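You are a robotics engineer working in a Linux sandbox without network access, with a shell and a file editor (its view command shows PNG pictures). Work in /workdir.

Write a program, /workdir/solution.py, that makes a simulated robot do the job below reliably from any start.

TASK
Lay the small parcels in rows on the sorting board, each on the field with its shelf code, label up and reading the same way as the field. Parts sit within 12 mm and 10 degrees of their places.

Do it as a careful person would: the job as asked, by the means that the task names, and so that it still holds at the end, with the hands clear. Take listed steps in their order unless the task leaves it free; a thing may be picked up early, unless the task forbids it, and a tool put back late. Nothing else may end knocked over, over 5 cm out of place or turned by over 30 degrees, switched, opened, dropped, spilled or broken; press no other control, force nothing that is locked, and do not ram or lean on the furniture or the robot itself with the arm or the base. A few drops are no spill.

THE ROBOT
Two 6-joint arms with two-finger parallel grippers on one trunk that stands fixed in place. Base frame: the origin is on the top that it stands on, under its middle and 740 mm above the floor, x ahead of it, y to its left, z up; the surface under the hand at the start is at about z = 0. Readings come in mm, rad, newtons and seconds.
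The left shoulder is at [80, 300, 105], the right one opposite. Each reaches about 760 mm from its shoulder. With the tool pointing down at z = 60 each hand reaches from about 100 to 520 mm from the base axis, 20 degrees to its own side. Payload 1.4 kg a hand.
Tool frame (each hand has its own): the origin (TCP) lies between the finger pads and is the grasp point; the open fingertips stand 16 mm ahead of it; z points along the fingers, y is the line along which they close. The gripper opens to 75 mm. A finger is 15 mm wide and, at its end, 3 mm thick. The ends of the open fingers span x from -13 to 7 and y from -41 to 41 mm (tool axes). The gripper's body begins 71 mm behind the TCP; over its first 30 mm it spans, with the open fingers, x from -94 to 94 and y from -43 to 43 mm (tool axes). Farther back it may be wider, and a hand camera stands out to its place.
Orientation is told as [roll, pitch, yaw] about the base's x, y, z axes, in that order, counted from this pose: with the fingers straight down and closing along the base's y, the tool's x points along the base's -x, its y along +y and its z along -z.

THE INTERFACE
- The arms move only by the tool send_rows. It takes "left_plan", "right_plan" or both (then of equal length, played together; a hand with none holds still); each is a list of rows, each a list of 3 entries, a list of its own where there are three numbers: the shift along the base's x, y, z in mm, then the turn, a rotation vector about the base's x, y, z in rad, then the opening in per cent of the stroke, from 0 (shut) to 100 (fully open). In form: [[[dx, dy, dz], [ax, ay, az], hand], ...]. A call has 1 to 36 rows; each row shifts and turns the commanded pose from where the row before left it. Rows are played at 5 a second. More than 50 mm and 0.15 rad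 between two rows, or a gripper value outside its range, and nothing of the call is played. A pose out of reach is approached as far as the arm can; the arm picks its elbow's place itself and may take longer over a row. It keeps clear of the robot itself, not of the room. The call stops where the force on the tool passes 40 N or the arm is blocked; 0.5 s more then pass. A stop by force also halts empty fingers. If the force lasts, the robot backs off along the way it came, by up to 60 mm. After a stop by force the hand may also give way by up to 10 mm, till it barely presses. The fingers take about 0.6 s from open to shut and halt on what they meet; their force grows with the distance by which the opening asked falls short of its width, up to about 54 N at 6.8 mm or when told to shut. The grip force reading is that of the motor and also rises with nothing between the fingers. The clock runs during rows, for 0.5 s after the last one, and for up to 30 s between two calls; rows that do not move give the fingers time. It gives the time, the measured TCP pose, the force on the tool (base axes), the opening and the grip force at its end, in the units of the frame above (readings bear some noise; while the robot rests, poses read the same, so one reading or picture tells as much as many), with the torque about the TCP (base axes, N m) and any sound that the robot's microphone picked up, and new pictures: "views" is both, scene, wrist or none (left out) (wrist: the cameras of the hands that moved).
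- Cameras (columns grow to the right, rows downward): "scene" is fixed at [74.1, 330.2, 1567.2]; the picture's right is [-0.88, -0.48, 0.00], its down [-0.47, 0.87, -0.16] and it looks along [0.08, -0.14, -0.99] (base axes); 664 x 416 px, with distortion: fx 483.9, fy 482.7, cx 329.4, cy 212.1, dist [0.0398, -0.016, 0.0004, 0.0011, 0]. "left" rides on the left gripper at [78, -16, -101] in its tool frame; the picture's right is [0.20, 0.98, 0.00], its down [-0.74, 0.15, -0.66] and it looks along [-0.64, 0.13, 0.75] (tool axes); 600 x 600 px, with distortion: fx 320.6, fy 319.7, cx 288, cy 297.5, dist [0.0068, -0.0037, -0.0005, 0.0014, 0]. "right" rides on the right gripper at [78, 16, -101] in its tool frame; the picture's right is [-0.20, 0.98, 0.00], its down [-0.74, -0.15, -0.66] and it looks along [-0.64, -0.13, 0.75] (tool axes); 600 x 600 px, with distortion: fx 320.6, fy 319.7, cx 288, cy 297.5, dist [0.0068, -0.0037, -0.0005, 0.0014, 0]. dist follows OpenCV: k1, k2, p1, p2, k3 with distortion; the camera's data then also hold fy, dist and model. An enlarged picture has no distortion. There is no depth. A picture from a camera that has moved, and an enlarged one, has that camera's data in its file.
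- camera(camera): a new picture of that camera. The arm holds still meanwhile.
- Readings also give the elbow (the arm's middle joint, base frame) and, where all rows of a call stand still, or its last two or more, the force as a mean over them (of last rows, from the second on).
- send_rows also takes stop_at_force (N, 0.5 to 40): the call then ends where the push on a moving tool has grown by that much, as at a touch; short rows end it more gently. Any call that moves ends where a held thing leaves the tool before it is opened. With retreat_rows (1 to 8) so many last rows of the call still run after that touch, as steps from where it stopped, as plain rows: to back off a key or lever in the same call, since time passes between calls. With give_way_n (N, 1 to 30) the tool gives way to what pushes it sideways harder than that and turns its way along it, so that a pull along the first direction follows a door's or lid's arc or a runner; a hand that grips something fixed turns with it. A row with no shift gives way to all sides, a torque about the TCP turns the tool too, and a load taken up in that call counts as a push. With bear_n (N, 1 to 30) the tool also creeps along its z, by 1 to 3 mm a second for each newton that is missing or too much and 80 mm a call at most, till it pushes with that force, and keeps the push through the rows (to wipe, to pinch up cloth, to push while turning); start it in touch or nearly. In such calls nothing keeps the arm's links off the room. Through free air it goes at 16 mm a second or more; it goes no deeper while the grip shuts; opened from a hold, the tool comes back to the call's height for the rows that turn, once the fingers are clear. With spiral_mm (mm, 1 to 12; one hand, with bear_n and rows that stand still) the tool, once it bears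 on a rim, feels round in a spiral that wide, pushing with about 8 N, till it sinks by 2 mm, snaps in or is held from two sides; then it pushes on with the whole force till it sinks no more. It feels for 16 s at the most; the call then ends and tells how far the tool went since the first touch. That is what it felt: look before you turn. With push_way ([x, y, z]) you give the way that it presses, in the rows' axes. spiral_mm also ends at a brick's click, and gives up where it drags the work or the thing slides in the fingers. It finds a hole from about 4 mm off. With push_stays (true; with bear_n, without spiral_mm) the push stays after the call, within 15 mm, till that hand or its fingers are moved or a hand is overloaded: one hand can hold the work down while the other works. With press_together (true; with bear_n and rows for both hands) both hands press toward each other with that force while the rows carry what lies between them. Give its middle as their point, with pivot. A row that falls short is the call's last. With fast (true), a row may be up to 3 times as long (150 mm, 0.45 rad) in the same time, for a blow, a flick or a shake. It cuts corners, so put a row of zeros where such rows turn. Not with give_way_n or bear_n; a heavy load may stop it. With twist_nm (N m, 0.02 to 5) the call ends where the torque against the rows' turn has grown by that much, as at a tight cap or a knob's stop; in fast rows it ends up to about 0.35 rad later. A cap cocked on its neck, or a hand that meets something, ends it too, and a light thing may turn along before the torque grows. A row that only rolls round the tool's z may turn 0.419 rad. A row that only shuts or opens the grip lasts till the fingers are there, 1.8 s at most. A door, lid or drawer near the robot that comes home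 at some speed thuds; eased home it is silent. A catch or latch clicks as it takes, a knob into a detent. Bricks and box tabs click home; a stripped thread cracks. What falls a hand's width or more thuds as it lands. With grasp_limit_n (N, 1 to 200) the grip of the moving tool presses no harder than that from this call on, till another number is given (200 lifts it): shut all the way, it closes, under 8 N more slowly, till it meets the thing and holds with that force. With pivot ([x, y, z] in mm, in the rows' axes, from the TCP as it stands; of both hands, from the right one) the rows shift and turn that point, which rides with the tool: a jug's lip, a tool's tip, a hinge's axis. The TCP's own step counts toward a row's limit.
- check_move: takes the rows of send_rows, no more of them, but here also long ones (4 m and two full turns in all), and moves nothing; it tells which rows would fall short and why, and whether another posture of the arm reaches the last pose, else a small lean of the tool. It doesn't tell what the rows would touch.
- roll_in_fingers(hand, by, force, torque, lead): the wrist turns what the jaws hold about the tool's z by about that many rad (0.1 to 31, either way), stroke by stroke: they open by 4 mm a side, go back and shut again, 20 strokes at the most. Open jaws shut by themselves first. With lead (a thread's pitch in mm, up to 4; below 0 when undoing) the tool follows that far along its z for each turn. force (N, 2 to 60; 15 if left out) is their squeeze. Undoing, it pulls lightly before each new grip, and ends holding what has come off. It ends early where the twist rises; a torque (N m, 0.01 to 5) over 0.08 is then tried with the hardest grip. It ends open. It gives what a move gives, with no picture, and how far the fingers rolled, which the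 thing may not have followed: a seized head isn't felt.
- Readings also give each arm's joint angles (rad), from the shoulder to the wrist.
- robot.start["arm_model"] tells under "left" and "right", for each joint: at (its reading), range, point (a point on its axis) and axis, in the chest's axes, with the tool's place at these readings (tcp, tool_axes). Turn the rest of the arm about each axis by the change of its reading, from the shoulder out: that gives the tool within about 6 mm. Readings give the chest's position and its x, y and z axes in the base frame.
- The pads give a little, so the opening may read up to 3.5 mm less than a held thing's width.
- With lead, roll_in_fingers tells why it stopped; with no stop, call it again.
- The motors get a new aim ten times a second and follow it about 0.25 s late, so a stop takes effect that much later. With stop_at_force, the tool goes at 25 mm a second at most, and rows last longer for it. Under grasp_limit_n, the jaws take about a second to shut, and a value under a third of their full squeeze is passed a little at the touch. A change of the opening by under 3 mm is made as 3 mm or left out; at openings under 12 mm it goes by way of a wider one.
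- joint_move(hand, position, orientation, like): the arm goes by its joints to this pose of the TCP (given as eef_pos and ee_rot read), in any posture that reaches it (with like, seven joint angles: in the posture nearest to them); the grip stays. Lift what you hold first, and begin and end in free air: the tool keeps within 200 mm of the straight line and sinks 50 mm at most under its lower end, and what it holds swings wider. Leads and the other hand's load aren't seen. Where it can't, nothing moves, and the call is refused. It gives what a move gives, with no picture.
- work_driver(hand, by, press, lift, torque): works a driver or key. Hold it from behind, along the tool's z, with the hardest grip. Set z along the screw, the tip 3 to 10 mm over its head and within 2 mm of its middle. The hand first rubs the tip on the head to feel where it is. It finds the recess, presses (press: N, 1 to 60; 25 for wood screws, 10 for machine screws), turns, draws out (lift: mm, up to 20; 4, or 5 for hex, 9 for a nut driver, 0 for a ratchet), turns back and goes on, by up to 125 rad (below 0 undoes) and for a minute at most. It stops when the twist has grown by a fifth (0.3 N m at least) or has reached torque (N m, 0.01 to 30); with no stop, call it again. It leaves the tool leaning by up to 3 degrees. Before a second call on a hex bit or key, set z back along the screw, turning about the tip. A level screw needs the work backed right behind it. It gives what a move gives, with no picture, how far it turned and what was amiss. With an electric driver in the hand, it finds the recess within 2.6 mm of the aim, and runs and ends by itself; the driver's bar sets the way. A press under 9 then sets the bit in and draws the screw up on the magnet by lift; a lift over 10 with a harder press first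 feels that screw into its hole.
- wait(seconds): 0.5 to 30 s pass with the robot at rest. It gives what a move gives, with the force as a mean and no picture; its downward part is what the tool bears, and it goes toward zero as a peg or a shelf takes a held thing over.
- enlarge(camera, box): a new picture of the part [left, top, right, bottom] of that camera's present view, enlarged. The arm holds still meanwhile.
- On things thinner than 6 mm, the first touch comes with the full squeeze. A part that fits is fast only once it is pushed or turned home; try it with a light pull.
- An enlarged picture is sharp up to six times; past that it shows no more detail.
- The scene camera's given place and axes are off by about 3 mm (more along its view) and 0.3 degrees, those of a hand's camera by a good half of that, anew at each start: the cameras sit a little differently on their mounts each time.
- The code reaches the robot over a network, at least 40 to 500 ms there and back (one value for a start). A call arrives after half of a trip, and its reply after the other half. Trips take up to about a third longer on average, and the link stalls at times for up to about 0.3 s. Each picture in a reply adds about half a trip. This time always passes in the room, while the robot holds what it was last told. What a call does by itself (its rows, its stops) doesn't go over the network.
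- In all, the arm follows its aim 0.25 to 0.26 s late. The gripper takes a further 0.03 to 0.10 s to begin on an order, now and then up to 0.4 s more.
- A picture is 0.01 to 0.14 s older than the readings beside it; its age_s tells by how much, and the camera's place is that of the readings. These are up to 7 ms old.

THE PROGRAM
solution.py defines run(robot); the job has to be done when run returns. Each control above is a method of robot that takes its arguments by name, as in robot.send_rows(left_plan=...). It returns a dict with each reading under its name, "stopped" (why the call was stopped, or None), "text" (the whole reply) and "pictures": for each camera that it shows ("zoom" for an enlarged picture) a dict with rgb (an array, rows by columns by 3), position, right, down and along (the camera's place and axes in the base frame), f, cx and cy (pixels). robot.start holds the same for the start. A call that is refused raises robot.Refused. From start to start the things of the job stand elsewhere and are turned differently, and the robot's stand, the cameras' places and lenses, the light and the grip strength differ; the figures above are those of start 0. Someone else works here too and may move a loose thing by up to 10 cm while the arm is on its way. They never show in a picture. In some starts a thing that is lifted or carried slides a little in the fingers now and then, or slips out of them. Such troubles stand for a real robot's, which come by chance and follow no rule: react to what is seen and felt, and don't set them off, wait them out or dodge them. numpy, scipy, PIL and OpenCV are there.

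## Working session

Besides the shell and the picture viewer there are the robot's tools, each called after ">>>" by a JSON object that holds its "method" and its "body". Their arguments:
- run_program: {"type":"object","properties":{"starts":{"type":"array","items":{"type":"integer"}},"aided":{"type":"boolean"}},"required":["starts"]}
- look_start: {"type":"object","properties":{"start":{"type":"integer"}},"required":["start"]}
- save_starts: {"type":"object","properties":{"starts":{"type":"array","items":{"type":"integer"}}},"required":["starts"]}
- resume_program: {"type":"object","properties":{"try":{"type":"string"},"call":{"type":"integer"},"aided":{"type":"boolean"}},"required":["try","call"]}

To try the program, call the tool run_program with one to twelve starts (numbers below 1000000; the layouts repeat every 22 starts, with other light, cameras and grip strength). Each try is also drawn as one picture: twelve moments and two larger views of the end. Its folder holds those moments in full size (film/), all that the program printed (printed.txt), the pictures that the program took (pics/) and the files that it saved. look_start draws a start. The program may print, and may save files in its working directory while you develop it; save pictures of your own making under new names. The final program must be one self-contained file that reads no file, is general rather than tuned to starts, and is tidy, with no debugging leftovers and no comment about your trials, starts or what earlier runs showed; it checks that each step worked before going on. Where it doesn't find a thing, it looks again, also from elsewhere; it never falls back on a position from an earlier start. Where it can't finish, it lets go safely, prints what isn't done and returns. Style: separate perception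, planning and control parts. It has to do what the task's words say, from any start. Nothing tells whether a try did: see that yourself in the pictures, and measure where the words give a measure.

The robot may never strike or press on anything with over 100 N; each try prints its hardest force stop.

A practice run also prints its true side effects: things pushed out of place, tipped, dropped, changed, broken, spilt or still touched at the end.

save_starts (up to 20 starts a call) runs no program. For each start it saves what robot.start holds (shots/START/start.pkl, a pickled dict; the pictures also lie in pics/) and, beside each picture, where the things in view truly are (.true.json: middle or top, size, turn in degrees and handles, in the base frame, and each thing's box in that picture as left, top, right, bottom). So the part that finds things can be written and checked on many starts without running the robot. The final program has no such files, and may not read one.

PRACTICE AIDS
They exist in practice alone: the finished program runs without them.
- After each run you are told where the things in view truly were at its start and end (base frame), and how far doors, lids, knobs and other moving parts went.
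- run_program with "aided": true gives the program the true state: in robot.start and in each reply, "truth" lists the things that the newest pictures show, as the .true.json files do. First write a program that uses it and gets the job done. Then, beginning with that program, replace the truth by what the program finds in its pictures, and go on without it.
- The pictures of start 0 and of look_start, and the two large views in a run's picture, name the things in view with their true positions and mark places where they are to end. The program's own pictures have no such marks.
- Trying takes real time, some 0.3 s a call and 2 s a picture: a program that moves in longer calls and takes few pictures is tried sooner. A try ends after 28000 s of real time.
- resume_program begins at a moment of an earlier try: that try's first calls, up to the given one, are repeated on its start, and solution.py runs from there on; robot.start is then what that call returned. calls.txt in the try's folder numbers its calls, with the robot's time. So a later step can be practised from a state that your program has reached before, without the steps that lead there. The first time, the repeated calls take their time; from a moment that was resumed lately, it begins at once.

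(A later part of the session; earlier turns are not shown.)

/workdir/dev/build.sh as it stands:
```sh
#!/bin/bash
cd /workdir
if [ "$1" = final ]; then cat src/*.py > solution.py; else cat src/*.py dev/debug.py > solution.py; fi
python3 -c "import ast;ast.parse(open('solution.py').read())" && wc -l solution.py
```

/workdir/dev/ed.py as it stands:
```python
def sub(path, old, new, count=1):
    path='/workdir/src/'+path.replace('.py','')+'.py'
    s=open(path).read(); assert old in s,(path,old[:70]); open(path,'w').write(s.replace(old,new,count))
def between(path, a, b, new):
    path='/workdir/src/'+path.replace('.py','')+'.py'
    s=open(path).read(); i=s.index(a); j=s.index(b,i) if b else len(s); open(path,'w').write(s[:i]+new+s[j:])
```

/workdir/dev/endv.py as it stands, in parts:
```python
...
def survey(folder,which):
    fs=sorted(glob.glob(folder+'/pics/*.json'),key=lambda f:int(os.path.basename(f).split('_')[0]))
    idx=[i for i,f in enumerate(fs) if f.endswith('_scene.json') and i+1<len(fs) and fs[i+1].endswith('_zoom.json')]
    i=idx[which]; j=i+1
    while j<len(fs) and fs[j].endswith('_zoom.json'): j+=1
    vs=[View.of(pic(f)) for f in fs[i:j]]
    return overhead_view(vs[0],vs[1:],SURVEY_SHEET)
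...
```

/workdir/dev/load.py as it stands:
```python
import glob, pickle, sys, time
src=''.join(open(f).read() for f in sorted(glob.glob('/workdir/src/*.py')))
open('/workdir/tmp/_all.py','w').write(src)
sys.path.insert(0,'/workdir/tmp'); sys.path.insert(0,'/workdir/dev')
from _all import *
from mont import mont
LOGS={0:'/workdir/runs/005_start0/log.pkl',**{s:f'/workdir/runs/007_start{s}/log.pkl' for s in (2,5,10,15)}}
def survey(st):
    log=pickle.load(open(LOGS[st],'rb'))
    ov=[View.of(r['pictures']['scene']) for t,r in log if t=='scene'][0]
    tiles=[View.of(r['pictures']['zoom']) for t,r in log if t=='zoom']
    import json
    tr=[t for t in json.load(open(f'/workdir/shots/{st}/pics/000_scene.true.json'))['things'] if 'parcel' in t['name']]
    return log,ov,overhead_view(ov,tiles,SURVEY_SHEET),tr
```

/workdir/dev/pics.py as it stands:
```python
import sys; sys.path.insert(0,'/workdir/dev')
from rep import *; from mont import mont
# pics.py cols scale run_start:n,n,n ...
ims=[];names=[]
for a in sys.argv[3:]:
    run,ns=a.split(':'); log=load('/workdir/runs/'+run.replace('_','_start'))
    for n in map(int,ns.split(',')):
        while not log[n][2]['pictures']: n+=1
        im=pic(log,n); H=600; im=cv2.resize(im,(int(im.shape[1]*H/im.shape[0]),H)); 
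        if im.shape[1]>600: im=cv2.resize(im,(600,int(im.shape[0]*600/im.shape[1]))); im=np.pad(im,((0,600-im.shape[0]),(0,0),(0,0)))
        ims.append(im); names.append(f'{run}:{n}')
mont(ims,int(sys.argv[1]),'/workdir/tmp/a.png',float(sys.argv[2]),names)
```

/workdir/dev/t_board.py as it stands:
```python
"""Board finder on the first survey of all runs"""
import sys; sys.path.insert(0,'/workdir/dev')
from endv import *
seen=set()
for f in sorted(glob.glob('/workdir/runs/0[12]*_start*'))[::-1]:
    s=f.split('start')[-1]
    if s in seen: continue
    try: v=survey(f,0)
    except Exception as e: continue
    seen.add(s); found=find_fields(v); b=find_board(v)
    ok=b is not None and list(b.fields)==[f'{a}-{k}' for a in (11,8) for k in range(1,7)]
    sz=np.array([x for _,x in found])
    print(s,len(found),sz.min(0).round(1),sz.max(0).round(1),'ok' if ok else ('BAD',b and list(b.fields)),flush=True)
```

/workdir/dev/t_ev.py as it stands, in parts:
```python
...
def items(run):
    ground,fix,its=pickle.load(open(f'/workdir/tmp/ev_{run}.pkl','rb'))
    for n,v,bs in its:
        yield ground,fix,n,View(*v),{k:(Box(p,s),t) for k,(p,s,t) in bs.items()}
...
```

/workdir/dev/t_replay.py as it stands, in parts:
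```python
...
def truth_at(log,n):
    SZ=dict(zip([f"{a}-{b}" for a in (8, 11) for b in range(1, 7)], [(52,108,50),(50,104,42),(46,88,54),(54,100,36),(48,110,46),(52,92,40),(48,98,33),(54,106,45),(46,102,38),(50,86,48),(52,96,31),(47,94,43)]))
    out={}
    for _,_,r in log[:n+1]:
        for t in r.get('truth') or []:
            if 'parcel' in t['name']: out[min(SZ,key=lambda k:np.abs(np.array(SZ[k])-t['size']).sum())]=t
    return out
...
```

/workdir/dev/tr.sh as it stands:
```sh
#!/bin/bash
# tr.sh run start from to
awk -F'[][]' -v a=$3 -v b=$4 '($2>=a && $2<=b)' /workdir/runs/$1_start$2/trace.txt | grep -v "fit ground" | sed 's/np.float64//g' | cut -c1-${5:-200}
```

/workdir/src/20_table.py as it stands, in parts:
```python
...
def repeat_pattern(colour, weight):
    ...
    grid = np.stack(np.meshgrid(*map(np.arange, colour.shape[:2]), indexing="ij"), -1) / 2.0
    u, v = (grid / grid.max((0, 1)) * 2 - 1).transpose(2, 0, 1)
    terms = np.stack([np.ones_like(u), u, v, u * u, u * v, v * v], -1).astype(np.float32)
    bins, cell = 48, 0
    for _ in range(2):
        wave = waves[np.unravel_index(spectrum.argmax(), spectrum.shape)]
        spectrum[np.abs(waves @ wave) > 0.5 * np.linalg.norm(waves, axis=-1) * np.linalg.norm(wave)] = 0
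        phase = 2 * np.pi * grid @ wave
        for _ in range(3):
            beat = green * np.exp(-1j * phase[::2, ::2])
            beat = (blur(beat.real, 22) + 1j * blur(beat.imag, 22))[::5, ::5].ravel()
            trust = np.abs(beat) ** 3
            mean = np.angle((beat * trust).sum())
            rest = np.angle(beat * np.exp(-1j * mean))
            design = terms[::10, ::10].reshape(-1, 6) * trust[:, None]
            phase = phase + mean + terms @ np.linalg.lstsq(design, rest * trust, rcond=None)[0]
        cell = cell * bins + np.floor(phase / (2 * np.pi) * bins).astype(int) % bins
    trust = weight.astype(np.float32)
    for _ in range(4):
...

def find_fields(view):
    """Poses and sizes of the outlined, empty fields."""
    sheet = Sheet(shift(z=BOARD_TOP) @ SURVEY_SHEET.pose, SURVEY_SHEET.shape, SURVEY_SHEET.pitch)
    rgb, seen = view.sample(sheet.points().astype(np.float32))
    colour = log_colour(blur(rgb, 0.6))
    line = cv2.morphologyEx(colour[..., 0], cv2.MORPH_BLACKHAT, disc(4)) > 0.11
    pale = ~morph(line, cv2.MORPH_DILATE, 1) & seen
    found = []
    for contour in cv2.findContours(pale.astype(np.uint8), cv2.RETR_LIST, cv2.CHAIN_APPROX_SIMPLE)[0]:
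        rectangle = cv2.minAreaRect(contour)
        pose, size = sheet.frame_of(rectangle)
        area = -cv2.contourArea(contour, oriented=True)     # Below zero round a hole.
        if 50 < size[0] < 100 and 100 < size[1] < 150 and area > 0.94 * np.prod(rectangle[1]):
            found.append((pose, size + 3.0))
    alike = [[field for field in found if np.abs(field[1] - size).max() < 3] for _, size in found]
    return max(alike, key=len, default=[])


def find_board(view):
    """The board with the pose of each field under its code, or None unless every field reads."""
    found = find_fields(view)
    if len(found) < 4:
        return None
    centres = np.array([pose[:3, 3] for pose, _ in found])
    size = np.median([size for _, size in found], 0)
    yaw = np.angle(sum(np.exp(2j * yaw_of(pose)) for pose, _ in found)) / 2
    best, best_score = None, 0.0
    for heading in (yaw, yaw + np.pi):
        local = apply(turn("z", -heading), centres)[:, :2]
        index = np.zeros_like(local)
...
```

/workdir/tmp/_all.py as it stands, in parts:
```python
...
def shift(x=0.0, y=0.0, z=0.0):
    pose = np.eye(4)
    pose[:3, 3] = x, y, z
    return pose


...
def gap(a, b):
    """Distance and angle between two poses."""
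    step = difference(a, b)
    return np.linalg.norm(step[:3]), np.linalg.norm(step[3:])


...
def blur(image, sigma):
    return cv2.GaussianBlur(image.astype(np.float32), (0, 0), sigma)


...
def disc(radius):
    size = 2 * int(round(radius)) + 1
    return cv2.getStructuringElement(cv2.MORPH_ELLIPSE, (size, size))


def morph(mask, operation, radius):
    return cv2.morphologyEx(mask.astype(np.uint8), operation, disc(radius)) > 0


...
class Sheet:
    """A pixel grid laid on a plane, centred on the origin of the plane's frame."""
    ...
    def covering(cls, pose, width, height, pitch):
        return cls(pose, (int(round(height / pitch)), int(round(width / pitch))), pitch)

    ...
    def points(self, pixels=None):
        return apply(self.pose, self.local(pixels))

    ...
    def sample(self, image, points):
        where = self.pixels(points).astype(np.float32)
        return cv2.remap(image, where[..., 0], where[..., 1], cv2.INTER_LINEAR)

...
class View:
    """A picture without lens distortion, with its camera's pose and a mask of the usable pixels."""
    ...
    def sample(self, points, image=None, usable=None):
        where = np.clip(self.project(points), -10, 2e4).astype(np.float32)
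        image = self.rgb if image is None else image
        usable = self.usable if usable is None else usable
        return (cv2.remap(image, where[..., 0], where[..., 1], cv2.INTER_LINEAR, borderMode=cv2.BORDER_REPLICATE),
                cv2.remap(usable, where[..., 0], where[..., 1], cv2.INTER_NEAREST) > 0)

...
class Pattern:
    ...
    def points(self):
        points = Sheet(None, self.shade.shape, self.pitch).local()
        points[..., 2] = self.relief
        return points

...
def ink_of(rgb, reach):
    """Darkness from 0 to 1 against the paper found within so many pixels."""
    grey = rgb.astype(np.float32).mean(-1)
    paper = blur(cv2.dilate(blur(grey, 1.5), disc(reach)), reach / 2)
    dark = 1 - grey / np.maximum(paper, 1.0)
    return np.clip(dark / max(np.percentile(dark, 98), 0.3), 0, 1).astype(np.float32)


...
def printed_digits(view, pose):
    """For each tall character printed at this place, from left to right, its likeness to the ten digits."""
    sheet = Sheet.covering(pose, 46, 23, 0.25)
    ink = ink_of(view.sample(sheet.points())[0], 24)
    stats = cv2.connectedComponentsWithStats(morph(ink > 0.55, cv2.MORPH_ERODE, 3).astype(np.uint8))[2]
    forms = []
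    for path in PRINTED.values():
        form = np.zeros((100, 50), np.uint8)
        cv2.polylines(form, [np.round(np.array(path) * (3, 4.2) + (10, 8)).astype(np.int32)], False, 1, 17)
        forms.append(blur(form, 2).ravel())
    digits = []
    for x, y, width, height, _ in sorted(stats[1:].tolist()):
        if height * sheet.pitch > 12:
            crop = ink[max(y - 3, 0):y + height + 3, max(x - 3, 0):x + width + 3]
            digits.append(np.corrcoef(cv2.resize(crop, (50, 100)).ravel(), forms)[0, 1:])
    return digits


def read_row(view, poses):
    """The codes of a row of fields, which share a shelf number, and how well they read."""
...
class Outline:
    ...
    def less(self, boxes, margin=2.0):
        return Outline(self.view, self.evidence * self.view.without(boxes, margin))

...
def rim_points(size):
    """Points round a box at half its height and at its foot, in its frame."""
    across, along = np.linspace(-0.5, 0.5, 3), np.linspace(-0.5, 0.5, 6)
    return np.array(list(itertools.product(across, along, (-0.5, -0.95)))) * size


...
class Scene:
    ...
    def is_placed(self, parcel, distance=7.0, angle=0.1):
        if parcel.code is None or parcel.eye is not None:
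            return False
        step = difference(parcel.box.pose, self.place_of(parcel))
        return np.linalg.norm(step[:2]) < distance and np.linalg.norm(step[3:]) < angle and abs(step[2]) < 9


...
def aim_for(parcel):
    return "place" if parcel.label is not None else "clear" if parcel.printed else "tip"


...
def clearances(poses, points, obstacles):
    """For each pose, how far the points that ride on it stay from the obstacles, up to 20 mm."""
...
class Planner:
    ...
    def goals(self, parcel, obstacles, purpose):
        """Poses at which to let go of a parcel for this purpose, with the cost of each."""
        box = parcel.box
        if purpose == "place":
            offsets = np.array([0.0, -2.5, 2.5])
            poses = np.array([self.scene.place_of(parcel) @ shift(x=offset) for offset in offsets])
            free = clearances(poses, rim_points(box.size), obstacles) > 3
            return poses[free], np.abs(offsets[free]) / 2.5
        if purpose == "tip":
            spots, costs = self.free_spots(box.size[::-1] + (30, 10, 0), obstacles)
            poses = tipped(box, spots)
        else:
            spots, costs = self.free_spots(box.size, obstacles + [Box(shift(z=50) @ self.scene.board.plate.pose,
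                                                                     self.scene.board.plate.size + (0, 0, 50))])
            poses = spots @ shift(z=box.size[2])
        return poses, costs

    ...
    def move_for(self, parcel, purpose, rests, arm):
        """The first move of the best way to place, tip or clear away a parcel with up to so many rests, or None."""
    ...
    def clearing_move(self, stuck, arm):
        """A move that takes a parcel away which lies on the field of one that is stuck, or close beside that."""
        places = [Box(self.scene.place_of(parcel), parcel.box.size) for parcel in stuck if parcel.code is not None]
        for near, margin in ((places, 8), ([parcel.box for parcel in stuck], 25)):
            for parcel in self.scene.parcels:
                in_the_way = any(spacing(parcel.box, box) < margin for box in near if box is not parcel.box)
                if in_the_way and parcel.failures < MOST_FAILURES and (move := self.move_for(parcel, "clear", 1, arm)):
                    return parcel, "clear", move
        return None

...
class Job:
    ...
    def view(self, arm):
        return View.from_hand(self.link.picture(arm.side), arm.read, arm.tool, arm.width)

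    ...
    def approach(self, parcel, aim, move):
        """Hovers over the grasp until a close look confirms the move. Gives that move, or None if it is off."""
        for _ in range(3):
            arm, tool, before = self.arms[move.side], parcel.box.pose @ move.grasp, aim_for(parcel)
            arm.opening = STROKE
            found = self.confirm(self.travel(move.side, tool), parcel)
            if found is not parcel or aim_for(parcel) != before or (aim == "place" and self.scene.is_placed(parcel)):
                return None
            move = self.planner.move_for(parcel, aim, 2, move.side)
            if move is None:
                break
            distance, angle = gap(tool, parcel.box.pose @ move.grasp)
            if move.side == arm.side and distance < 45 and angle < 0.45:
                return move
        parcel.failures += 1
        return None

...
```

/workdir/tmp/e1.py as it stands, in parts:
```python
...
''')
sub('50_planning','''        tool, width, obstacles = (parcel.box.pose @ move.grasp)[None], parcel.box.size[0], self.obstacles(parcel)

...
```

```bash
cd /workdir && grep "MOVE\|SETBACK\|SWEEP\|INSPECT\|survey" runs/019_start77/trace.txt | sed 's/ grasp.*cost/ c/; s/ real.*//' | cut -c1-130; dev/tr.sh 019 77 380 382 150
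```

```text
[15] survey 12
[15] INSPECT None (120.3,91.2,52.7 y113.1 t0.0) sideways 
[19] MOVE None tip left tip from (121.6,89.2,53.1 y-66.9 t0.0) to (305.0,-30.0,53.0 y-45.0 t60.2) c 5.1
[25] MOVE None tip left tip from (121.6,90.0,52.9 y-67.7 t0.0) to (337.6,-35.0,52.3 y0.0 t60.2) c 5.1
[31] MOVE None tip left tip from (122.9,90.3,52.8 y-67.5 t0.0) to (304.7,-29.7,52.1 y-45.0 t60.2) c 5.0
[37] MOVE None tip left tip from (121.6,89.9,53.2 y-67.9 t0.0) to (337.5,-35.0,52.4 y0.0 t60.2) c 5.1
[43] MOVE None tip left tip from (123.2,90.3,53.1 y-67.4 t0.0) to (304.6,-29.6,52.2 y-45.0 t60.2) c 5.0
[49] MOVE None tip left tip from (121.6,89.9,53.4 y-68.0 t0.0) to (337.4,-35.0,52.5 y0.0 t60.2) c 5.1
[55] MOVE None tip left tip from (123.0,90.5,53.4 y-67.7 t0.0) to (304.5,-29.5,52.3 y-45.0 t60.2) c 5.0
[61] INSPECT None (357.3,-429.0,51.2 y71.0 t0.0) sideways 
[67] MOVE None tip right tip from (356.0,-430.9,51.4 y70.2 t0.0) to (275.0,-9.2,47.4 y90.0 t60.2) c 4.5
[79] INSPECT None (274.6,1.2,41.2 y90.3 t0.0) top 
[81] MOVE 8-4 place right place from (274.4,-10.3,41.2 y92.3 t0.0) to (236.2,-126.2,41.2 y89.7 t0.0) c 4.1
[95] MOVE 8-2 place right place from (285.5,-708.0,42.0 y87.6 t0.0) to (235.4,-265.8,47.0 y89.7 t0.0) c 7.9
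[109] MOVE 11-1 place left rest from (212.8,350.9,42.0 y-41.9 t0.0) to (275.0,0.0,47.0 y180.0 t0.0) c 9.2
[125] MOVE 11-1 place right place from (274.6,-0.9,37.5 y179.7 t0.0) to (374.9,-340.3,37.5 y89.7 t0.0) c 4.6
[141] MOVE 8-1 place left rest from (395.3,118.1,42.0 y109.6 t0.0) to (275.0,0.0,47.0 y90.0 t0.0) c 10.1
[158] MOVE 8-1 place right place from (274.5,0.3,55.1 y89.9 t0.0) to (234.9,-339.3,55.1 y89.7 t0.0) c 5.2
[174] MOVE 11-3 place right place from (424.4,-685.8,42.0 y138.9 t0.0) to (375.8,-198.3,47.0 y89.7 t0.0) c 12.0
[188] MOVE 11-4 place right rest from (180.8,-430.4,42.0 y-95.6 t0.0) to (275.0,0.0,47.0 y45.0 t0.0) c 9.2
[202] MOVE 11-4 place right place from (274.1,0.3,55.1 y-135.1 t0.0) to (376.2,-127.2,55.1 y89.7 t0.0) c 4.5
[217] MOVE 8-3 place left rest from (181.8,236.2,42.0 y-178.4 t0.0) to (275.0,0.0,47.0 y135.0 t0.0) c 10.3
[237] MOVE 11-5 place left rest from (393.4,349.0,42.0 y-74.1 t0.0) to (275.0,0.0,47.0 y180.0 t0.0) c 9.8
[242] SETBACK a parcel has moved from under the hand
[256] survey 12
[256] MOVE 11-6 place right rest from (220.8,-543.7,42.0 y-145.6 t0.0) to (275.0,0.0,47.0 y0.0 t0.0) c 9.3
[271] MOVE 11-6 place left place from (274.5,-0.1,47.3 y0.4 t0.0) to (377.1,14.8,47.3 y89.7 t0.0) c 4.8
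[288] MOVE 8-6 place right rest from (343.6,-564.4,42.0 y-97.0 t0.0) to (240.0,0.0,47.0 y0.0 t0.0) c 9.4
[304] MOVE 8-6 place left place from (240.6,1.6,45.6 y-0.1 t0.0) to (237.1,15.8,45.6 y89.7 t0.0) c 4.6
[320] MOVE 8-5 place left place from (385.7,248.9,42.0 y-59.4 t0.0) to (236.6,-55.2,47.0 y89.7 t0.0) c 5.0
[335] MOVE 11-5 place left rest from (442.1,384.6,32.6 y-75.9 t0.0) to (240.0,140.0,32.6 y-135.0 t0.0) c 11.0
[350] MOVE 11-5 place right place from (241.7,139.8,30.9 y-135.2 t0.0) to (376.7,-56.2,35.9 y89.7 t0.0) c 5.8
[382] survey 12
[382] SWEEP
[384] INSPECT None (121.1,91.4,52.4 y112.8 t0.0) sideways 
[386] MOVE None tip left tip from (121.0,91.4,52.5 y-66.9 t0.0) to (310.0,112.0,47.5 y-90.0 t60.2) c 6.0
[400] INSPECT None (310.2,104.5,45.3 y-90.2 t0.0) top 
[402] MOVE 11-2 place right place from (309.9,116.5,45.3 y94.3 t0.0) to (375.4,-269.3,50.3 y89.7 t0.0) c 6.0
[432] survey 12
[382] survey 12
[382]     8-4 (237.0,-128.0,41.3 y89.8 t0.0) [ 54.  103.1  36.3]    true 8-4 [237.0, -136.0, 23.0] y90.0 t0
[382]     8-2 (236.9,-269.0,48.0 y91.0 t0.0) [ 50.2 106.6  43. ]    true 8-2 [237.0, -277.0, 26.0] y91.0 t0
[382]     11-1 (374.9,-340.9,38.2 y89.3 t0.0) [48.1 99.2 33.2]    true 11-1 [376.0, -348.0, 22.0] y90.0 t0
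[382]     8-1 (234.1,-339.0,55.0 y89.6 t0.0) [ 51.9 112.3  50. ]    true 8-1 [235.0, -347.0, 30.0] y90.0 t0
[382]     11-3 (376.4,-197.5,44.5 y89.7 t0.0) [ 49.8 104.   39.5]    true 11-3 [377.0, -204.0, 24.0] y90.0 t0
[382]     11-4 (377.7,-129.5,53.4 y89.9 t0.0) [50.2 84.5 48.4]    true 11-4 [377.0, -136.0, 29.0] y90.0 t0
[382]     8-3 (236.4,-198.0,58.2 y89.5 t0.0) [46.  87.4 53.2]    true 8-3 [237.0, -206.0, 32.0] y90.0 t0
[382]     11-6 (379.8,15.9,48.8 y89.8 t0.0) [47.  95.6 43.8]    true 11-6 [379.0, 9.0, 27.0] y90.0 t0
[382]     8-6 (237.3,17.4,46.0 y90.1 t0.0) [51.9 92.5 41. ]    true 8-6 [236.0, 10.0, 25.0] y91.0 t0
[382]     8-5 (235.0,-54.8,51.2 y89.0 t0.0) [ 48.1 114.7  46.2]    true 8-5 [234.0, -63.0, 28.0] y89.0 t0
[382]     11-5 (377.4,-57.4,36.1 y89.6 t0.0) [51.9 97.1 31.1]    true 11-5 [377.0, -65.0, 21.0] y90.0 t0
[382]     None (121.0,91.2,52.3 y112.4 t0.0) [ 50.2 108.6  52.3]   suspected true 11-2 [121.0, 81.0, 27.0] y42.0 t90
[382] SWEEP
```

```bash
cd /workdir && dev/tr.sh 019 78 178 180 220; echo; dev/tr.sh 019 80 196 210 170
```

```text
[178]    rows r 4 t=428.1 F [0.8, 0.8, -1.9] w 74.6 0.0  {'right hand out of reach, approached as far as the arm can': "row 1 (row 1: the arm would meet the robot's body; short by 10.0 mm and 0.035 rad)"}
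[179]    rows r 3 t=429.1 F [-0.2, 0.5, 0.3] w 74.6 0.1  {'right hand out of reach, approached as far as the arm can': "row 1 (row 1: the arm would meet the robot's body; short by 25.0 mm and 0.052 rad)"}
[179]    -> (40.3,-131.1,117.5 y153.6 t20.0) err [60.9  6.3  2.8] [ 1.3  0.8 -9.8]
[179] SETBACK the right arm didn't get through (out of reach)
[180]    rows r 36 t=437.2 F [0.0, 1.1, 0.1] w 74.6 0.1  

[196]    rows l 12 t=500.6 F [0.7, 2.7, 1.3] w 74.5 0.0  
[196]    -> (61.2,621.2,115.0 y-170.5 t10.0) err [ 0.6 -0.3  4.4] [ 0.2  0.2 -0.4]
[197]    located l (62.2,621.6,118.1 y-165.1 t9.6) miss [ 0.4  0.7 -1.3] [-0.6 -0.7  0. ]
[197]      fit label ag 0.97 area 1.00 [ 3.3 -2.6 10.8] [ 0.2  0.  -0. ]
[197]   examine 8-3 -> ('(65.5,618.9,54.5 y-80.5 t0.0)', [44.8, 87.7, 54.5], [(32, '8-3'), (25, '8-5')]) true 8-3 [66.0, 618.0, 27.0] y-80.0 t0
[198]    rows l 5 t=503.6 F [0.5, 0.5, 1.7] w 64.4 0.1  
[198]    -> (65.5,618.9,81.5 y0.0 t0.0) err [-2.3  1.2  4. ] [0.4 0.5 0.4]
[199]      fit label ag 0.97 area 1.00 [ 1.1 -0.3  0.3] [-0.  -0.3  0.1]
[199]    sight (66.5,618.6,54.8 y-80.5 t0.0) true 8-3 [66.0, 618.0, 27.0] y-80.0 t0
[200]    rows l 10 t=507.1 F [0.5, -0.8, 2.1] w 64.4 0.0  
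[200]    -> (66.5,618.6,41.8 y0.0 t0.0) err [-1.4 -0.7 -0.8] [-0.1 -0.   0.1]
[201]      fit label ag 0.95 area 0.98 [0.5 0.3 0.4] [ 0.2  0.2 -0.3]
[201]    sight (67.0,618.9,55.2 y-80.8 t0.0) true 8-3 [66.0, 618.0, 27.0] y-80.0 t0
[202]    rows l 1 t=509.5 F [-0.9, 3.4, 2.1] w 45.7 25.8  
[202]   held (0.5,0.0,-15.3 y90.0 t0.2) [46.2 87.7 55.2] place to (234.6,90.8,59.5 y89.8 t0.0)
[203]    rows l 36 t=517.6 F [0.0, 0.9, -0.3] w 45.6 31.5  
[204]    rows l 15 t=521.5 F [0.0, 0.1, 0.9] w 45.6 31.8  
[204]    -> (235.1,90.8,117.9 y-0.2 t0.2) err [ 2.8 -1.5 -3.6] [0.6 0.2 0.6]
[205]    located l (239.3,85.8,114.9 y-173.5 t2.2) miss [ 1.4 -3.5  0.6] [ 1.6 -0.3 -0.2]
[205]      fit label ag 0.83 area 0.81 [-0.5  2.1  0.5] [-0.1  0.2  1.6]
[206]    rows l 4 t=525.3 F [1.5, -1.1, 5.5] w 45.6 31.1  
[206]    -> (235.7,88.7,83.2 y86.4 t0.1) err [-2.9  0.9  6.6] [-0.3 -0.6 -0.1]
[207]    rows l 9 t=528.1 F [-0.6, 0.2, 0.1] w 45.6 31.7 stopped in row 8 (left hand): the force on the tool changed by as much as was asked; the commanded pose now lies 
[207]    -> (235.7,88.7,43.2 y86.4 t0.1) err [-3.2 -9.7 34.9] [-4.2  0.4 -0.2]
[207] SETBACK a parcel can't be set down
[208]    rows l 36 t=536.1 F [0.4, -0.5, -0.2] w 45.6 32.3  
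[209]    rows l 14 t=539.8 F [-1.5, 5.0, 2.0] w 45.6 31.4  
[209]    -> (66.7,617.9,117.6 y-170.0 t0.2) err [ 2.7 -1.6 -2.6] [-0.3  0.3 -0.6]
[210]    located l (68.7,616.7,114.8 y29.1 t0.6) miss [-0.7  0.4 -0.3] [-0.4 -0.3 -0. ]
[210]      fit label ag 0.90 area 0.79 [ 0.5 -0.8  0.1] [ 0.   0.2 -0.1]
```

```bash
cd /workdir && grep "MOVE" runs/019_start80/trace.txt | sed 's/ real.*//' | cut -c1-170 | sed -n '8,19p'; grep -n "^\[207\]" runs/019_start80/trace.txt | head -1 | cut -c90-420; grep "examine 8-3\|examine 11-3" runs/019_start80/trace.txt | cut -c1-170; python3 dev/pics.py 3 0.7 019_80:205,210,213
```

```text
[130] MOVE 8-6 place left place from (380.1,-32.8,46.5 y-45.0 t0.0) to (235.3,305.6,46.5 y89.8 t0.0) grasp (0.0,0.0,-13.0 y-90.0 t10.0) cost 6.3
[147] MOVE 11-3 place right rest from (371.8,-392.4,42.0 y-95.4 t0.0) to (380.0,0.0,47.0 y0.0 t0.0) grasp (0.0,0.0,-13.0 y90.0 t10.0) cost 11.4
[163] MOVE 11-3 place left place from (379.4,2.8,41.7 y0.4 t0.0) to (375.7,90.4,41.7 y89.8 t0.0) grasp (0.0,-15.0,-11.7 y-90.0 t10.0) cost 6.2
[180] MOVE 11-1 place left place from (152.0,475.0,42.0 y-123.3 t0.0) to (375.3,-52.8,47.0 y89.8 t0.0) grasp (0.0,0.0,-13.0 y-90.0 t10.0) cost 4.9
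[194] MOVE 8-3 place left place from (61.2,621.2,42.0 y-80.5 t0.0) to (234.6,90.8,47.0 y89.8 t0.0) grasp (0.0,0.0,-13.0 y-90.0 t10.0) cost 8.3
[226] MOVE 8-1 place left place from (381.2,394.7,42.0 y96.0 t0.0) to (234.2,-52.4,47.0 y89.8 t0.0) grasp (0.0,0.0,-13.0 y0.0 t0.0) cost 4.2
[240] MOVE 8-3 place left place from (67.2,616.2,55.6 y-79.2 t0.0) to (234.6,90.8,60.2 y89.8 t0.0) grasp (0.0,0.0,-13.0 y-90.0 t20.0) cost 7.3
[260] MOVE 8-4 clear right clear from (272.9,26.5,41.0 y84.7 t0.0) to (345.0,-175.0,36.0 y180.0 t0.0) grasp (0.0,0.0,-11.0 y-90.0 t10.0) cost 8.7
[274] MOVE 11-2 place left place from (314.2,166.0,50.0 y92.6 t0.0) to (375.5,18.8,50.0 y89.8 t0.0) grasp (0.0,0.0,-13.0 y-90.0 t10.0) cost 7.3
[291] MOVE 11-4 place left place from (227.5,-192.2,49.6 y-91.2 t0.0) to (375.9,162.0,54.6 y89.8 t0.0) grasp (0.1,0.0,-13.0 y90.0 t6.9) cost 8.4
[306] MOVE 8-4 place right place from (346.8,-175.5,35.6 y179.8 t0.0) to (234.9,162.4,40.6 y89.8 t0.0) grasp (0.0,0.0,-10.6 y90.0 t10.0) cost 6.7
[323] MOVE 8-2 place right place from (197.5,-285.7,41.4 y-118.9 t0.0) to (234.4,19.2,46.4 y89.8 t0.0) grasp (0.0,0.0,-13.0 y0.0 t0.0) cost 5.8
: the force on the tool changed by as much as was asked; the commanded pose now lies on the row's line, as far along as the tool got 
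[151]   examine 11-3 -> ('(371.6,-395.3,37.8 y-95.6 t0.0)', [45.2, 105.3, 37.8], [(33, '11-3'), (29, '11-1')]) true 11-3 [373.0, -387.0, 19.0] y-95.0 t0
[163]   examine 11-3 -> ('(379.4,2.8,41.7 y0.4 t0.0)', [46.1, 105.3, 36.7], [(33, '11-3'), (29, '11-1')]) true 11-3 [380.0, 7.0, 24.0] y0.0 t0
[167]   examine 11-3 -> ('(379.8,1.3,41.5 y0.2 t0.0)', [46.1, 105.3, 36.5], [(33, '11-3'), (29, '11-1')]) true 11-3 [380.0, 7.0, 24.0] y0.0 t0
[180]   examine 11-3 -> ('(377.5,92.1,42.3 y89.3 t0.0)', [46.1, 105.3, 37.3], [(33, '11-3'), (29, '11-1')]) true 11-3 [378.0, 96.0, 24.0] y90.0 t0
[197]   examine 8-3 -> ('(65.5,618.9,54.5 y-80.5 t0.0)', [44.8, 87.7, 54.5], [(32, '8-3'), (25, '8-5')]) true 8-3 [66.0, 618.0, 27.0] y-80.0 t0
[242]   examine 8-3 -> ('(66.7,616.1,54.4 y-79.2 t0.0)', [46.2, 87.7, 54.4], [(32, '8-3'), (26, '11-3')]) true 8-3 [68.0, 616.0, 27.0] y-79.0 t0
[254]   examine 8-3 -> ('(236.9,92.5,59.6 y89.2 t0.0)', [46.1, 87.7, 54.6], [(32, '8-3'), (26, '11-3')]) true 8-3 [238.0, 97.0, 32.0] y89.0 t0
```

View /workdir/tmp/a.png

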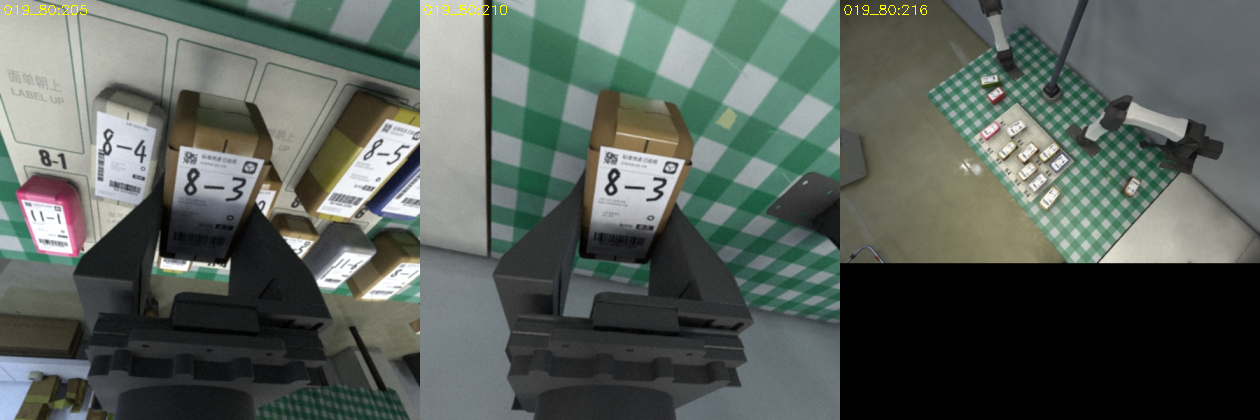

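```bash
cd /workdir && grep "11-2\|8-4" runs/019_start80/trace.txt | grep -v "fit\|sight" | sed 's/\[(.*)\])//' | cut -c1-150 | head -16; python3 - <<'EOF'
import sys; sys.path.insert(0,'/workdir/dev')
from t_replay import *
log=lo('/workdir/runs/019_start80'); last={}
for n in range(40,262):
    if not log[n][2].get('truth'): continue
    t=truth_at(log,n)
    for k in ('11-2','8-4','8-3','11-3'):
        c=(t[k]['centre'],t[k]['yaw'])
        if k in last and (np.abs(np.array(c[0])-last[k][0]).max()>1.5 or abs(c[1]-last[k][1])>1.5): print(n,k,c)
        last[k]=c
EOF
```

```text
[14]     None (276.1,-121.5,50.5 y83.5 t0.0) [ 41.6 100.6  50.5]   suspected true 8-4 [278.0, -114.0, 27.0] y-40.0 t90
[14]     None (226.5,378.5,52.5 y90.7 t0.0) [ 50.  106.3  52.5]   suspected true 11-2 [227.0, 381.0, 27.0] y0.0 t90
[18]   examine None -> ('(276.4,-121.0,50.7 y84.8 t0.0)', [41.7, 100.5, 50.7], False) true 8-4 [278.0, -114.0, 27.0] y-40.0 t90
[23]   examine None -> ('(276.6,-120.0,50.9 y83.7 t0.0)', [39.8, 102.0, 50.9], False) true 8-4 [278.0, -114.0, 27.0] y-40.0 t90
[35]   examine None -> ('(273.2,26.6,41.0 y84.2 t0.0)', [55.9, 104.5, 36.0],  true 8-4 [275.0, 31.0, 23.0] y84.0 t0
[38]   examine None -> ('(225.5,380.9,52.8 y93.0 t0.0)', [50.2, 107.5, 52.8], False) true 11-2 [227.0, 381.0, 27.0] y0.0 t90
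[40]   examine None -> ('(225.0,379.2,53.0 y-86.9 t0.0)', [49.8, 108.8, 53.0], False) true 11-2 [227.0, 381.0, 27.0] y0.0 t90
[52]   examine None -> ('(314.7,149.1,50.0 y95.9 t0.0)', [55.7, 105.3, 45.0],  true 11-2 [313.0, 152.0, 28.0] y96.0 t0
[226]     8-4 (272.9,26.5,41.0 y84.7 t0.0) [ 55.9 103.8  36. ]    true 8-4 [274.0, 31.0, 23.0] y85.0 t0
[226]     11-2 (314.2,166.0,50.0 y92.6 t0.0) [ 55.7 110.3  45. ]    true 11-2 [315.0, 169.0, 28.0] y93.0 t0
[228]   examine 8-1 -> ('(381.9,394.5,51.0 y95.8 t0.0)', [52.6, 112.9, 51.0],  true 8-1 [381.0, 397.0, 25.0] y96.0 t0
[240]   examine 8-1 -> ('(233.6,-51.8,56.3 y89.5 t0.0)', [52.2, 112.9, 51.3],  true 8-1 [236.0, -47.0, 30.0] y90.0 t0
[258]   examine 8-2 -> ('(197.5,-285.7,41.4 y-118.9 t0.0)', [50.0, 107.6, 41.4],  true 8-2 [200.0, -278.0, 21.0] y-119.0 t0
[260] MOVE 8-4 clear right clear from (272.9,26.5,41.0 y84.7 t0.0) to (345.0,-175.0,36.0 y180.0 t0.0) grasp (0.0,0.0,-11.0 y-90.0 t10.0) cost 8.7 real
[262]   examine 8-4 -> ('(272.7,26.6,40.3 y84.6 t0.0)', [55.9, 103.8, 35.3],  true 8-4 [274.0, 31.0, 23.0] y85.0 t0
[274]   examine 8-4 -> ('(346.8,-175.5,35.6 y179.8 t0.0)', [54.1, 103.8, 35.6],  true 8-4 [348.0, -169.0, 18.0] y180.0 t0
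43 11-2 ([227.0, 383.0, 27.0], -109.0)
44 11-2 ([314.0, 136.0, 110.0], 91.0)
46 11-2 ([312.0, 133.0, 77.0], 90.0)
47 11-2 ([312.0, 131.0, 38.0], 91.0)
48 11-2 ([312.0, 135.0, 36.0], 91.0)
49 11-2 ([313.0, 156.0, 31.0], 96.0)
50 11-2 ([313.0, 152.0, 28.0], 96.0)
157 11-3 ([381.0, 0.0, 93.0], 0.0)
159 11-3 ([382.0, 9.0, 62.0], 1.0)
160 11-3 ([380.0, 6.0, 24.0], 0.0)
174 11-3 ([375.0, 93.0, 94.0], 90.0)
176 11-3 ([377.0, 96.0, 66.0], 90.0)
177 11-3 ([378.0, 96.0, 25.0], 90.0)
202 8-3 ([67.0, 615.0, 27.0], -79.0)
203 8-3 ([346.0, 259.0, 105.0], 150.0)
204 8-3 ([238.0, 95.0, 102.0], 92.0)
206 8-3 ([232.0, 98.0, 77.0], 90.0)
207 11-2 ([315.0, 169.0, 28.0], 93.0)
207 8-3 ([232.0, 87.0, 66.0], 90.0)
207 11-3 ([379.0, 90.0, 24.0], 95.0)
208 8-3 ([268.0, 526.0, 108.0], -134.0)
209 8-3 ([71.0, 614.0, 102.0], -80.0)
211 8-3 ([68.0, 616.0, 69.0], -79.0)
212 8-3 ([68.0, 616.0, 27.0], -79.0)
247 8-3 ([69.0, 613.0, 27.0], -78.0)
248 8-3 ([240.0, 97.0, 108.0], 91.0)
250 8-3 ([238.0, 97.0, 72.0], 90.0)
251 8-3 ([238.0, 97.0, 34.0], 90.0)
252 8-3 ([238.0, 97.0, 32.0], 89.0)
```

```bash
cd /workdir && python3 - <<'EOF'
import sys; sys.path.insert(0,'/workdir/dev')
from ed import *
sub('70_job','''        for _ in range(3):
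            arm, tool, before = self.arms[move.side], parcel.box.pose @ move.grasp, aim_for(parcel)
''','''        for earlier_looks in range(3):
            arm, tool, before = self.arms[move.side], parcel.box.pose @ move.grasp, aim_for(parcel)
''')
sub('70_job','''            move = self.planner.move_for(parcel, aim, 2, move.side)
            if move is None:
                break
''','''            if earlier_looks and np.all(np.less(gap(tool, parcel.box.pose @ move.grasp), (6, 0.1))):
                return move
            move = self.planner.move_for(parcel, aim, 2, move.side)
            if move is None:
                break
''')
sub('50_planning','''            free = clearances(poses, rim_points(box.size), obstacles) > 3
''','''            loose = [other.bulk for other in self.scene.parcels if other is not parcel and not self.scene.is_placed(other)]
            free = (clearances(poses, rim_points(box.size), obstacles) > 3) & (clearances(poses, rim_points(box.size), loose) > 9)
''')
sub('50_planning','((places, 8), (','((places, 12), (')
sub('20_table','''def find_fields(view):
    """Poses and sizes of the outlined, empty fields."""''','''def find_fields(view, darkness):
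    """Poses and sizes of the empty fields whose outlines are at least so dark."""''')
sub('20_table','disc(4)) > 0.11\n','disc(4)) > darkness\n')
sub('20_table','''    found = find_fields(view)
''','''    found = max((find_fields(view, darkness) for darkness in (0.11, 0.06, 0.2)), key=len)
''')
EOF
sed -i 's/find_fields(v)/find_fields(v,0.11)/' dev/t_board.py
cat > dev/t_aug.py <<'EOF'
"""Board finder under extra blur, sharpening, grain, exposure"""
import sys; sys.path.insert(0,'/workdir/dev')
from endv import *
rng=np.random.default_rng(0)
AUG={'blur':lambda a:blur(a,1.1),'sharp':lambda a:a+1.2*(a-blur(a,1.5)),'grain':lambda a:a+blur(rng.normal(0,14,a.shape),0.6),
     'dark':lambda a:a*0.45+rng.normal(0,2,a.shape),'bright':lambda a:a*1.45,'cast':lambda a:a*(1.2,1,0.8),'cast2':lambda a:a*(0.8,1,1.2)}
seen=set(); bad={k:[] for k in AUG}
for f in sorted(glob.glob('/workdir/runs/01[689]*_start*'))[::-1]:
    s=f.split('start')[-1]
    v=survey(f,0); b0=find_board(v); seen.add(s)
    for k,a in AUG.items():
        w=View(np.clip(a(v.rgb.astype(np.float32)),0,255).astype(np.uint8),v.pose,v.matrix,v.usable); b=find_board(w)
        if b is None or list(b.fields)!=list(b0.fields) or max(gap(b.fields[c],b0.fields[c])[0] for c in b.fields)>1.0:
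            bad[k].append((s,None if b is None else ' '.join(b.fields)))
print(len(seen)); [print(k,v) for k,v in bad.items()]
EOF
time python3 dev/t_aug.py
```

```text
36
blur [('79', None), ('75', None), ('73', '41-1 41-2 41-3 41-4 41-5 41-6 8-1 8-2 8-3 8-4 8-5 8-6'), ('72', None), ('71', None), ('69', None), ('21', None), ('20', None), ('55', None), ('54', None), ('53', None), ('46', None)]
sharp []
grain []
dark []
bright []
cast []
cast2 []
real	6m21.976s
user	5m50.602s
sys	0m43.381s
```

```bash
cd /workdir && cat > tmp/blur1.py <<'EOF'
import sys; sys.path.insert(0,'/workdir/dev')
from endv import *
ims=[]
for f in ['019_start79','018_start73','018_start72','018_start21','016_start55','016_start46']:
    v=survey('/workdir/runs/'+f,0); b0=find_board(v); row=[]
    for s in (0.01,0.5,0.8,1.1,1.5):
        w=View(blur(v.rgb,s).astype(np.uint8),v.pose,v.matrix,v.usable)
        n=[len(printed_digits(w,p@shift(y=-56-13))) for p in b0.fields.values()]
        print(f,s,len(find_fields(w,0.11)),''.join(map(str,n)),end=' | ')
        if s in (0.01,1.1):
            for c in ('11-4','8-6'):
                ink=ink_of(w.sample(Sheet.covering(b0.fields[c]@shift(y=-69),46,23,0.25).points())[0],24)
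                row.append(np.hstack([ink*255,morph(ink>0.55,cv2.MORPH_ERODE,3)*255]))
    print(); ims.append(np.hstack(row))
cv2.imwrite('/workdir/tmp/a.png',np.vstack(ims).astype(np.uint8))
EOF
python3 tmp/blur1.py | sed 's/0[0-9]*_start//g'
```

```text
79 0.01 12 333333222222 | 79 0.5 12 333333222222 | 79 0.8 12 333333222222 | 79 1.1 12 332333222222 | 79 1.5 11 222222222222 | 
73 0.01 12 333333222222 | 73 0.5 12 333333222222 | 73 0.8 12 333333222222 | 73 1.1 12 333333222222 | 73 1.5 11 222222222222 | 
72 0.01 12 333333222222 | 72 0.5 12 333333222222 | 72 0.8 12 333333222222 | 72 1.1 12 332322222222 | 72 1.5 11 222222222222 | 
21 0.01 12 333333222222 | 21 0.5 12 333333222222 | 21 0.8 12 333333222222 | 21 1.1 12 333333222222 | 21 1.5 5 322323222222 | 
55 0.01 12 333333222222 | 55 0.5 12 333333222222 | 55 0.8 12 333333222222 | 55 1.1 12 332333222222 | 55 1.5 6 222322222222 | 
46 0.01 12 333333222222 | 46 0.5 12 333333222222 | 46 0.8 12 333333222222 | 46 1.1 12 332323222222 | 46 1.5 11 222222222222 | 
```

View /workdir/tmp/a.png

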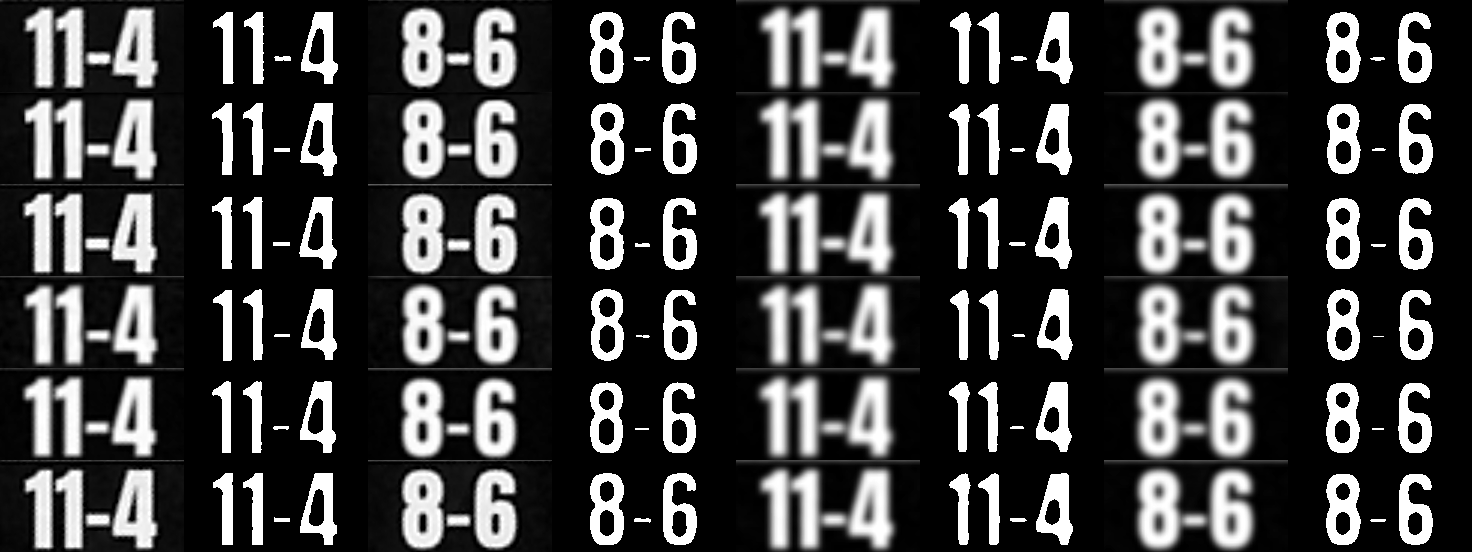

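```bash
cd /workdir && python3 - <<'EOF'
import sys; sys.path.insert(0,'/workdir/dev')
from ed import *
sub('25_reading','''    ink = ink_of(view.sample(sheet.points())[0], 24)
''','''    ink = ink_of(view.sample(sheet.points())[0], 24)
    ink = np.clip(ink + 1.5 * (ink - blur(ink, 4)), 0, 1)
''')
EOF
cat > tmp/blur2.py <<'EOF'
import sys; sys.path.insert(0,'/workdir/dev')
from endv import *
import collections
rng=np.random.default_rng(0)
AUG={'none':lambda a:a,'blur.8':lambda a:blur(a,.8),'blur1.1':lambda a:blur(a,1.1),'blur1.4':lambda a:blur(a,1.4),'sharp':lambda a:a+1.2*(a-blur(a,1.5)),'grain':lambda a:a+blur(rng.normal(0,14,a.shape),0.6),
     'dark':lambda a:a*0.45+rng.normal(0,2,a.shape),'bright':lambda a:a*1.45}
res=collections.defaultdict(list)
for f in sorted(glob.glob('/workdir/runs/01[4-9]*_start*'))[::-1]:
    v=survey(f,0); b0=find_board(v); ps=[p@shift(y=-69) for p in b0.fields.values()]
    want=[f'{a}-{k}' for a in (11,8) for k in range(1,7)]
    for k,a in AUG.items():
        w=View(np.clip(a(v.rgb.astype(np.float32)),0,255).astype(np.uint8),v.pose,v.matrix,v.usable)
        r=[read_row(w,ps[:6]),read_row(w,ps[6:])]
        res[k].append((r[0][0]+r[1][0]==want,r[0][1]+r[1][1]))
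for k,r in res.items(): r=np.array(r); print(k,int(r[:,0].sum()),len(r),r[:,1].min().round(2),r[:,1].mean().round(2))
EOF
python3 tmp/blur2.py
```

```text
none 56 56 3.34 3.42
blur.8 56 56 3.48 3.51
blur1.1 56 56 3.5 3.53
blur1.4 40 56 1.69 3.01
sharp 56 56 3.13 3.28
grain 56 56 3.33 3.41
dark 56 56 3.34 3.41
bright 56 56 3.33 3.42
```

```bash
cd /workdir && dev/build.sh
```

```text
2312 solution.py
```

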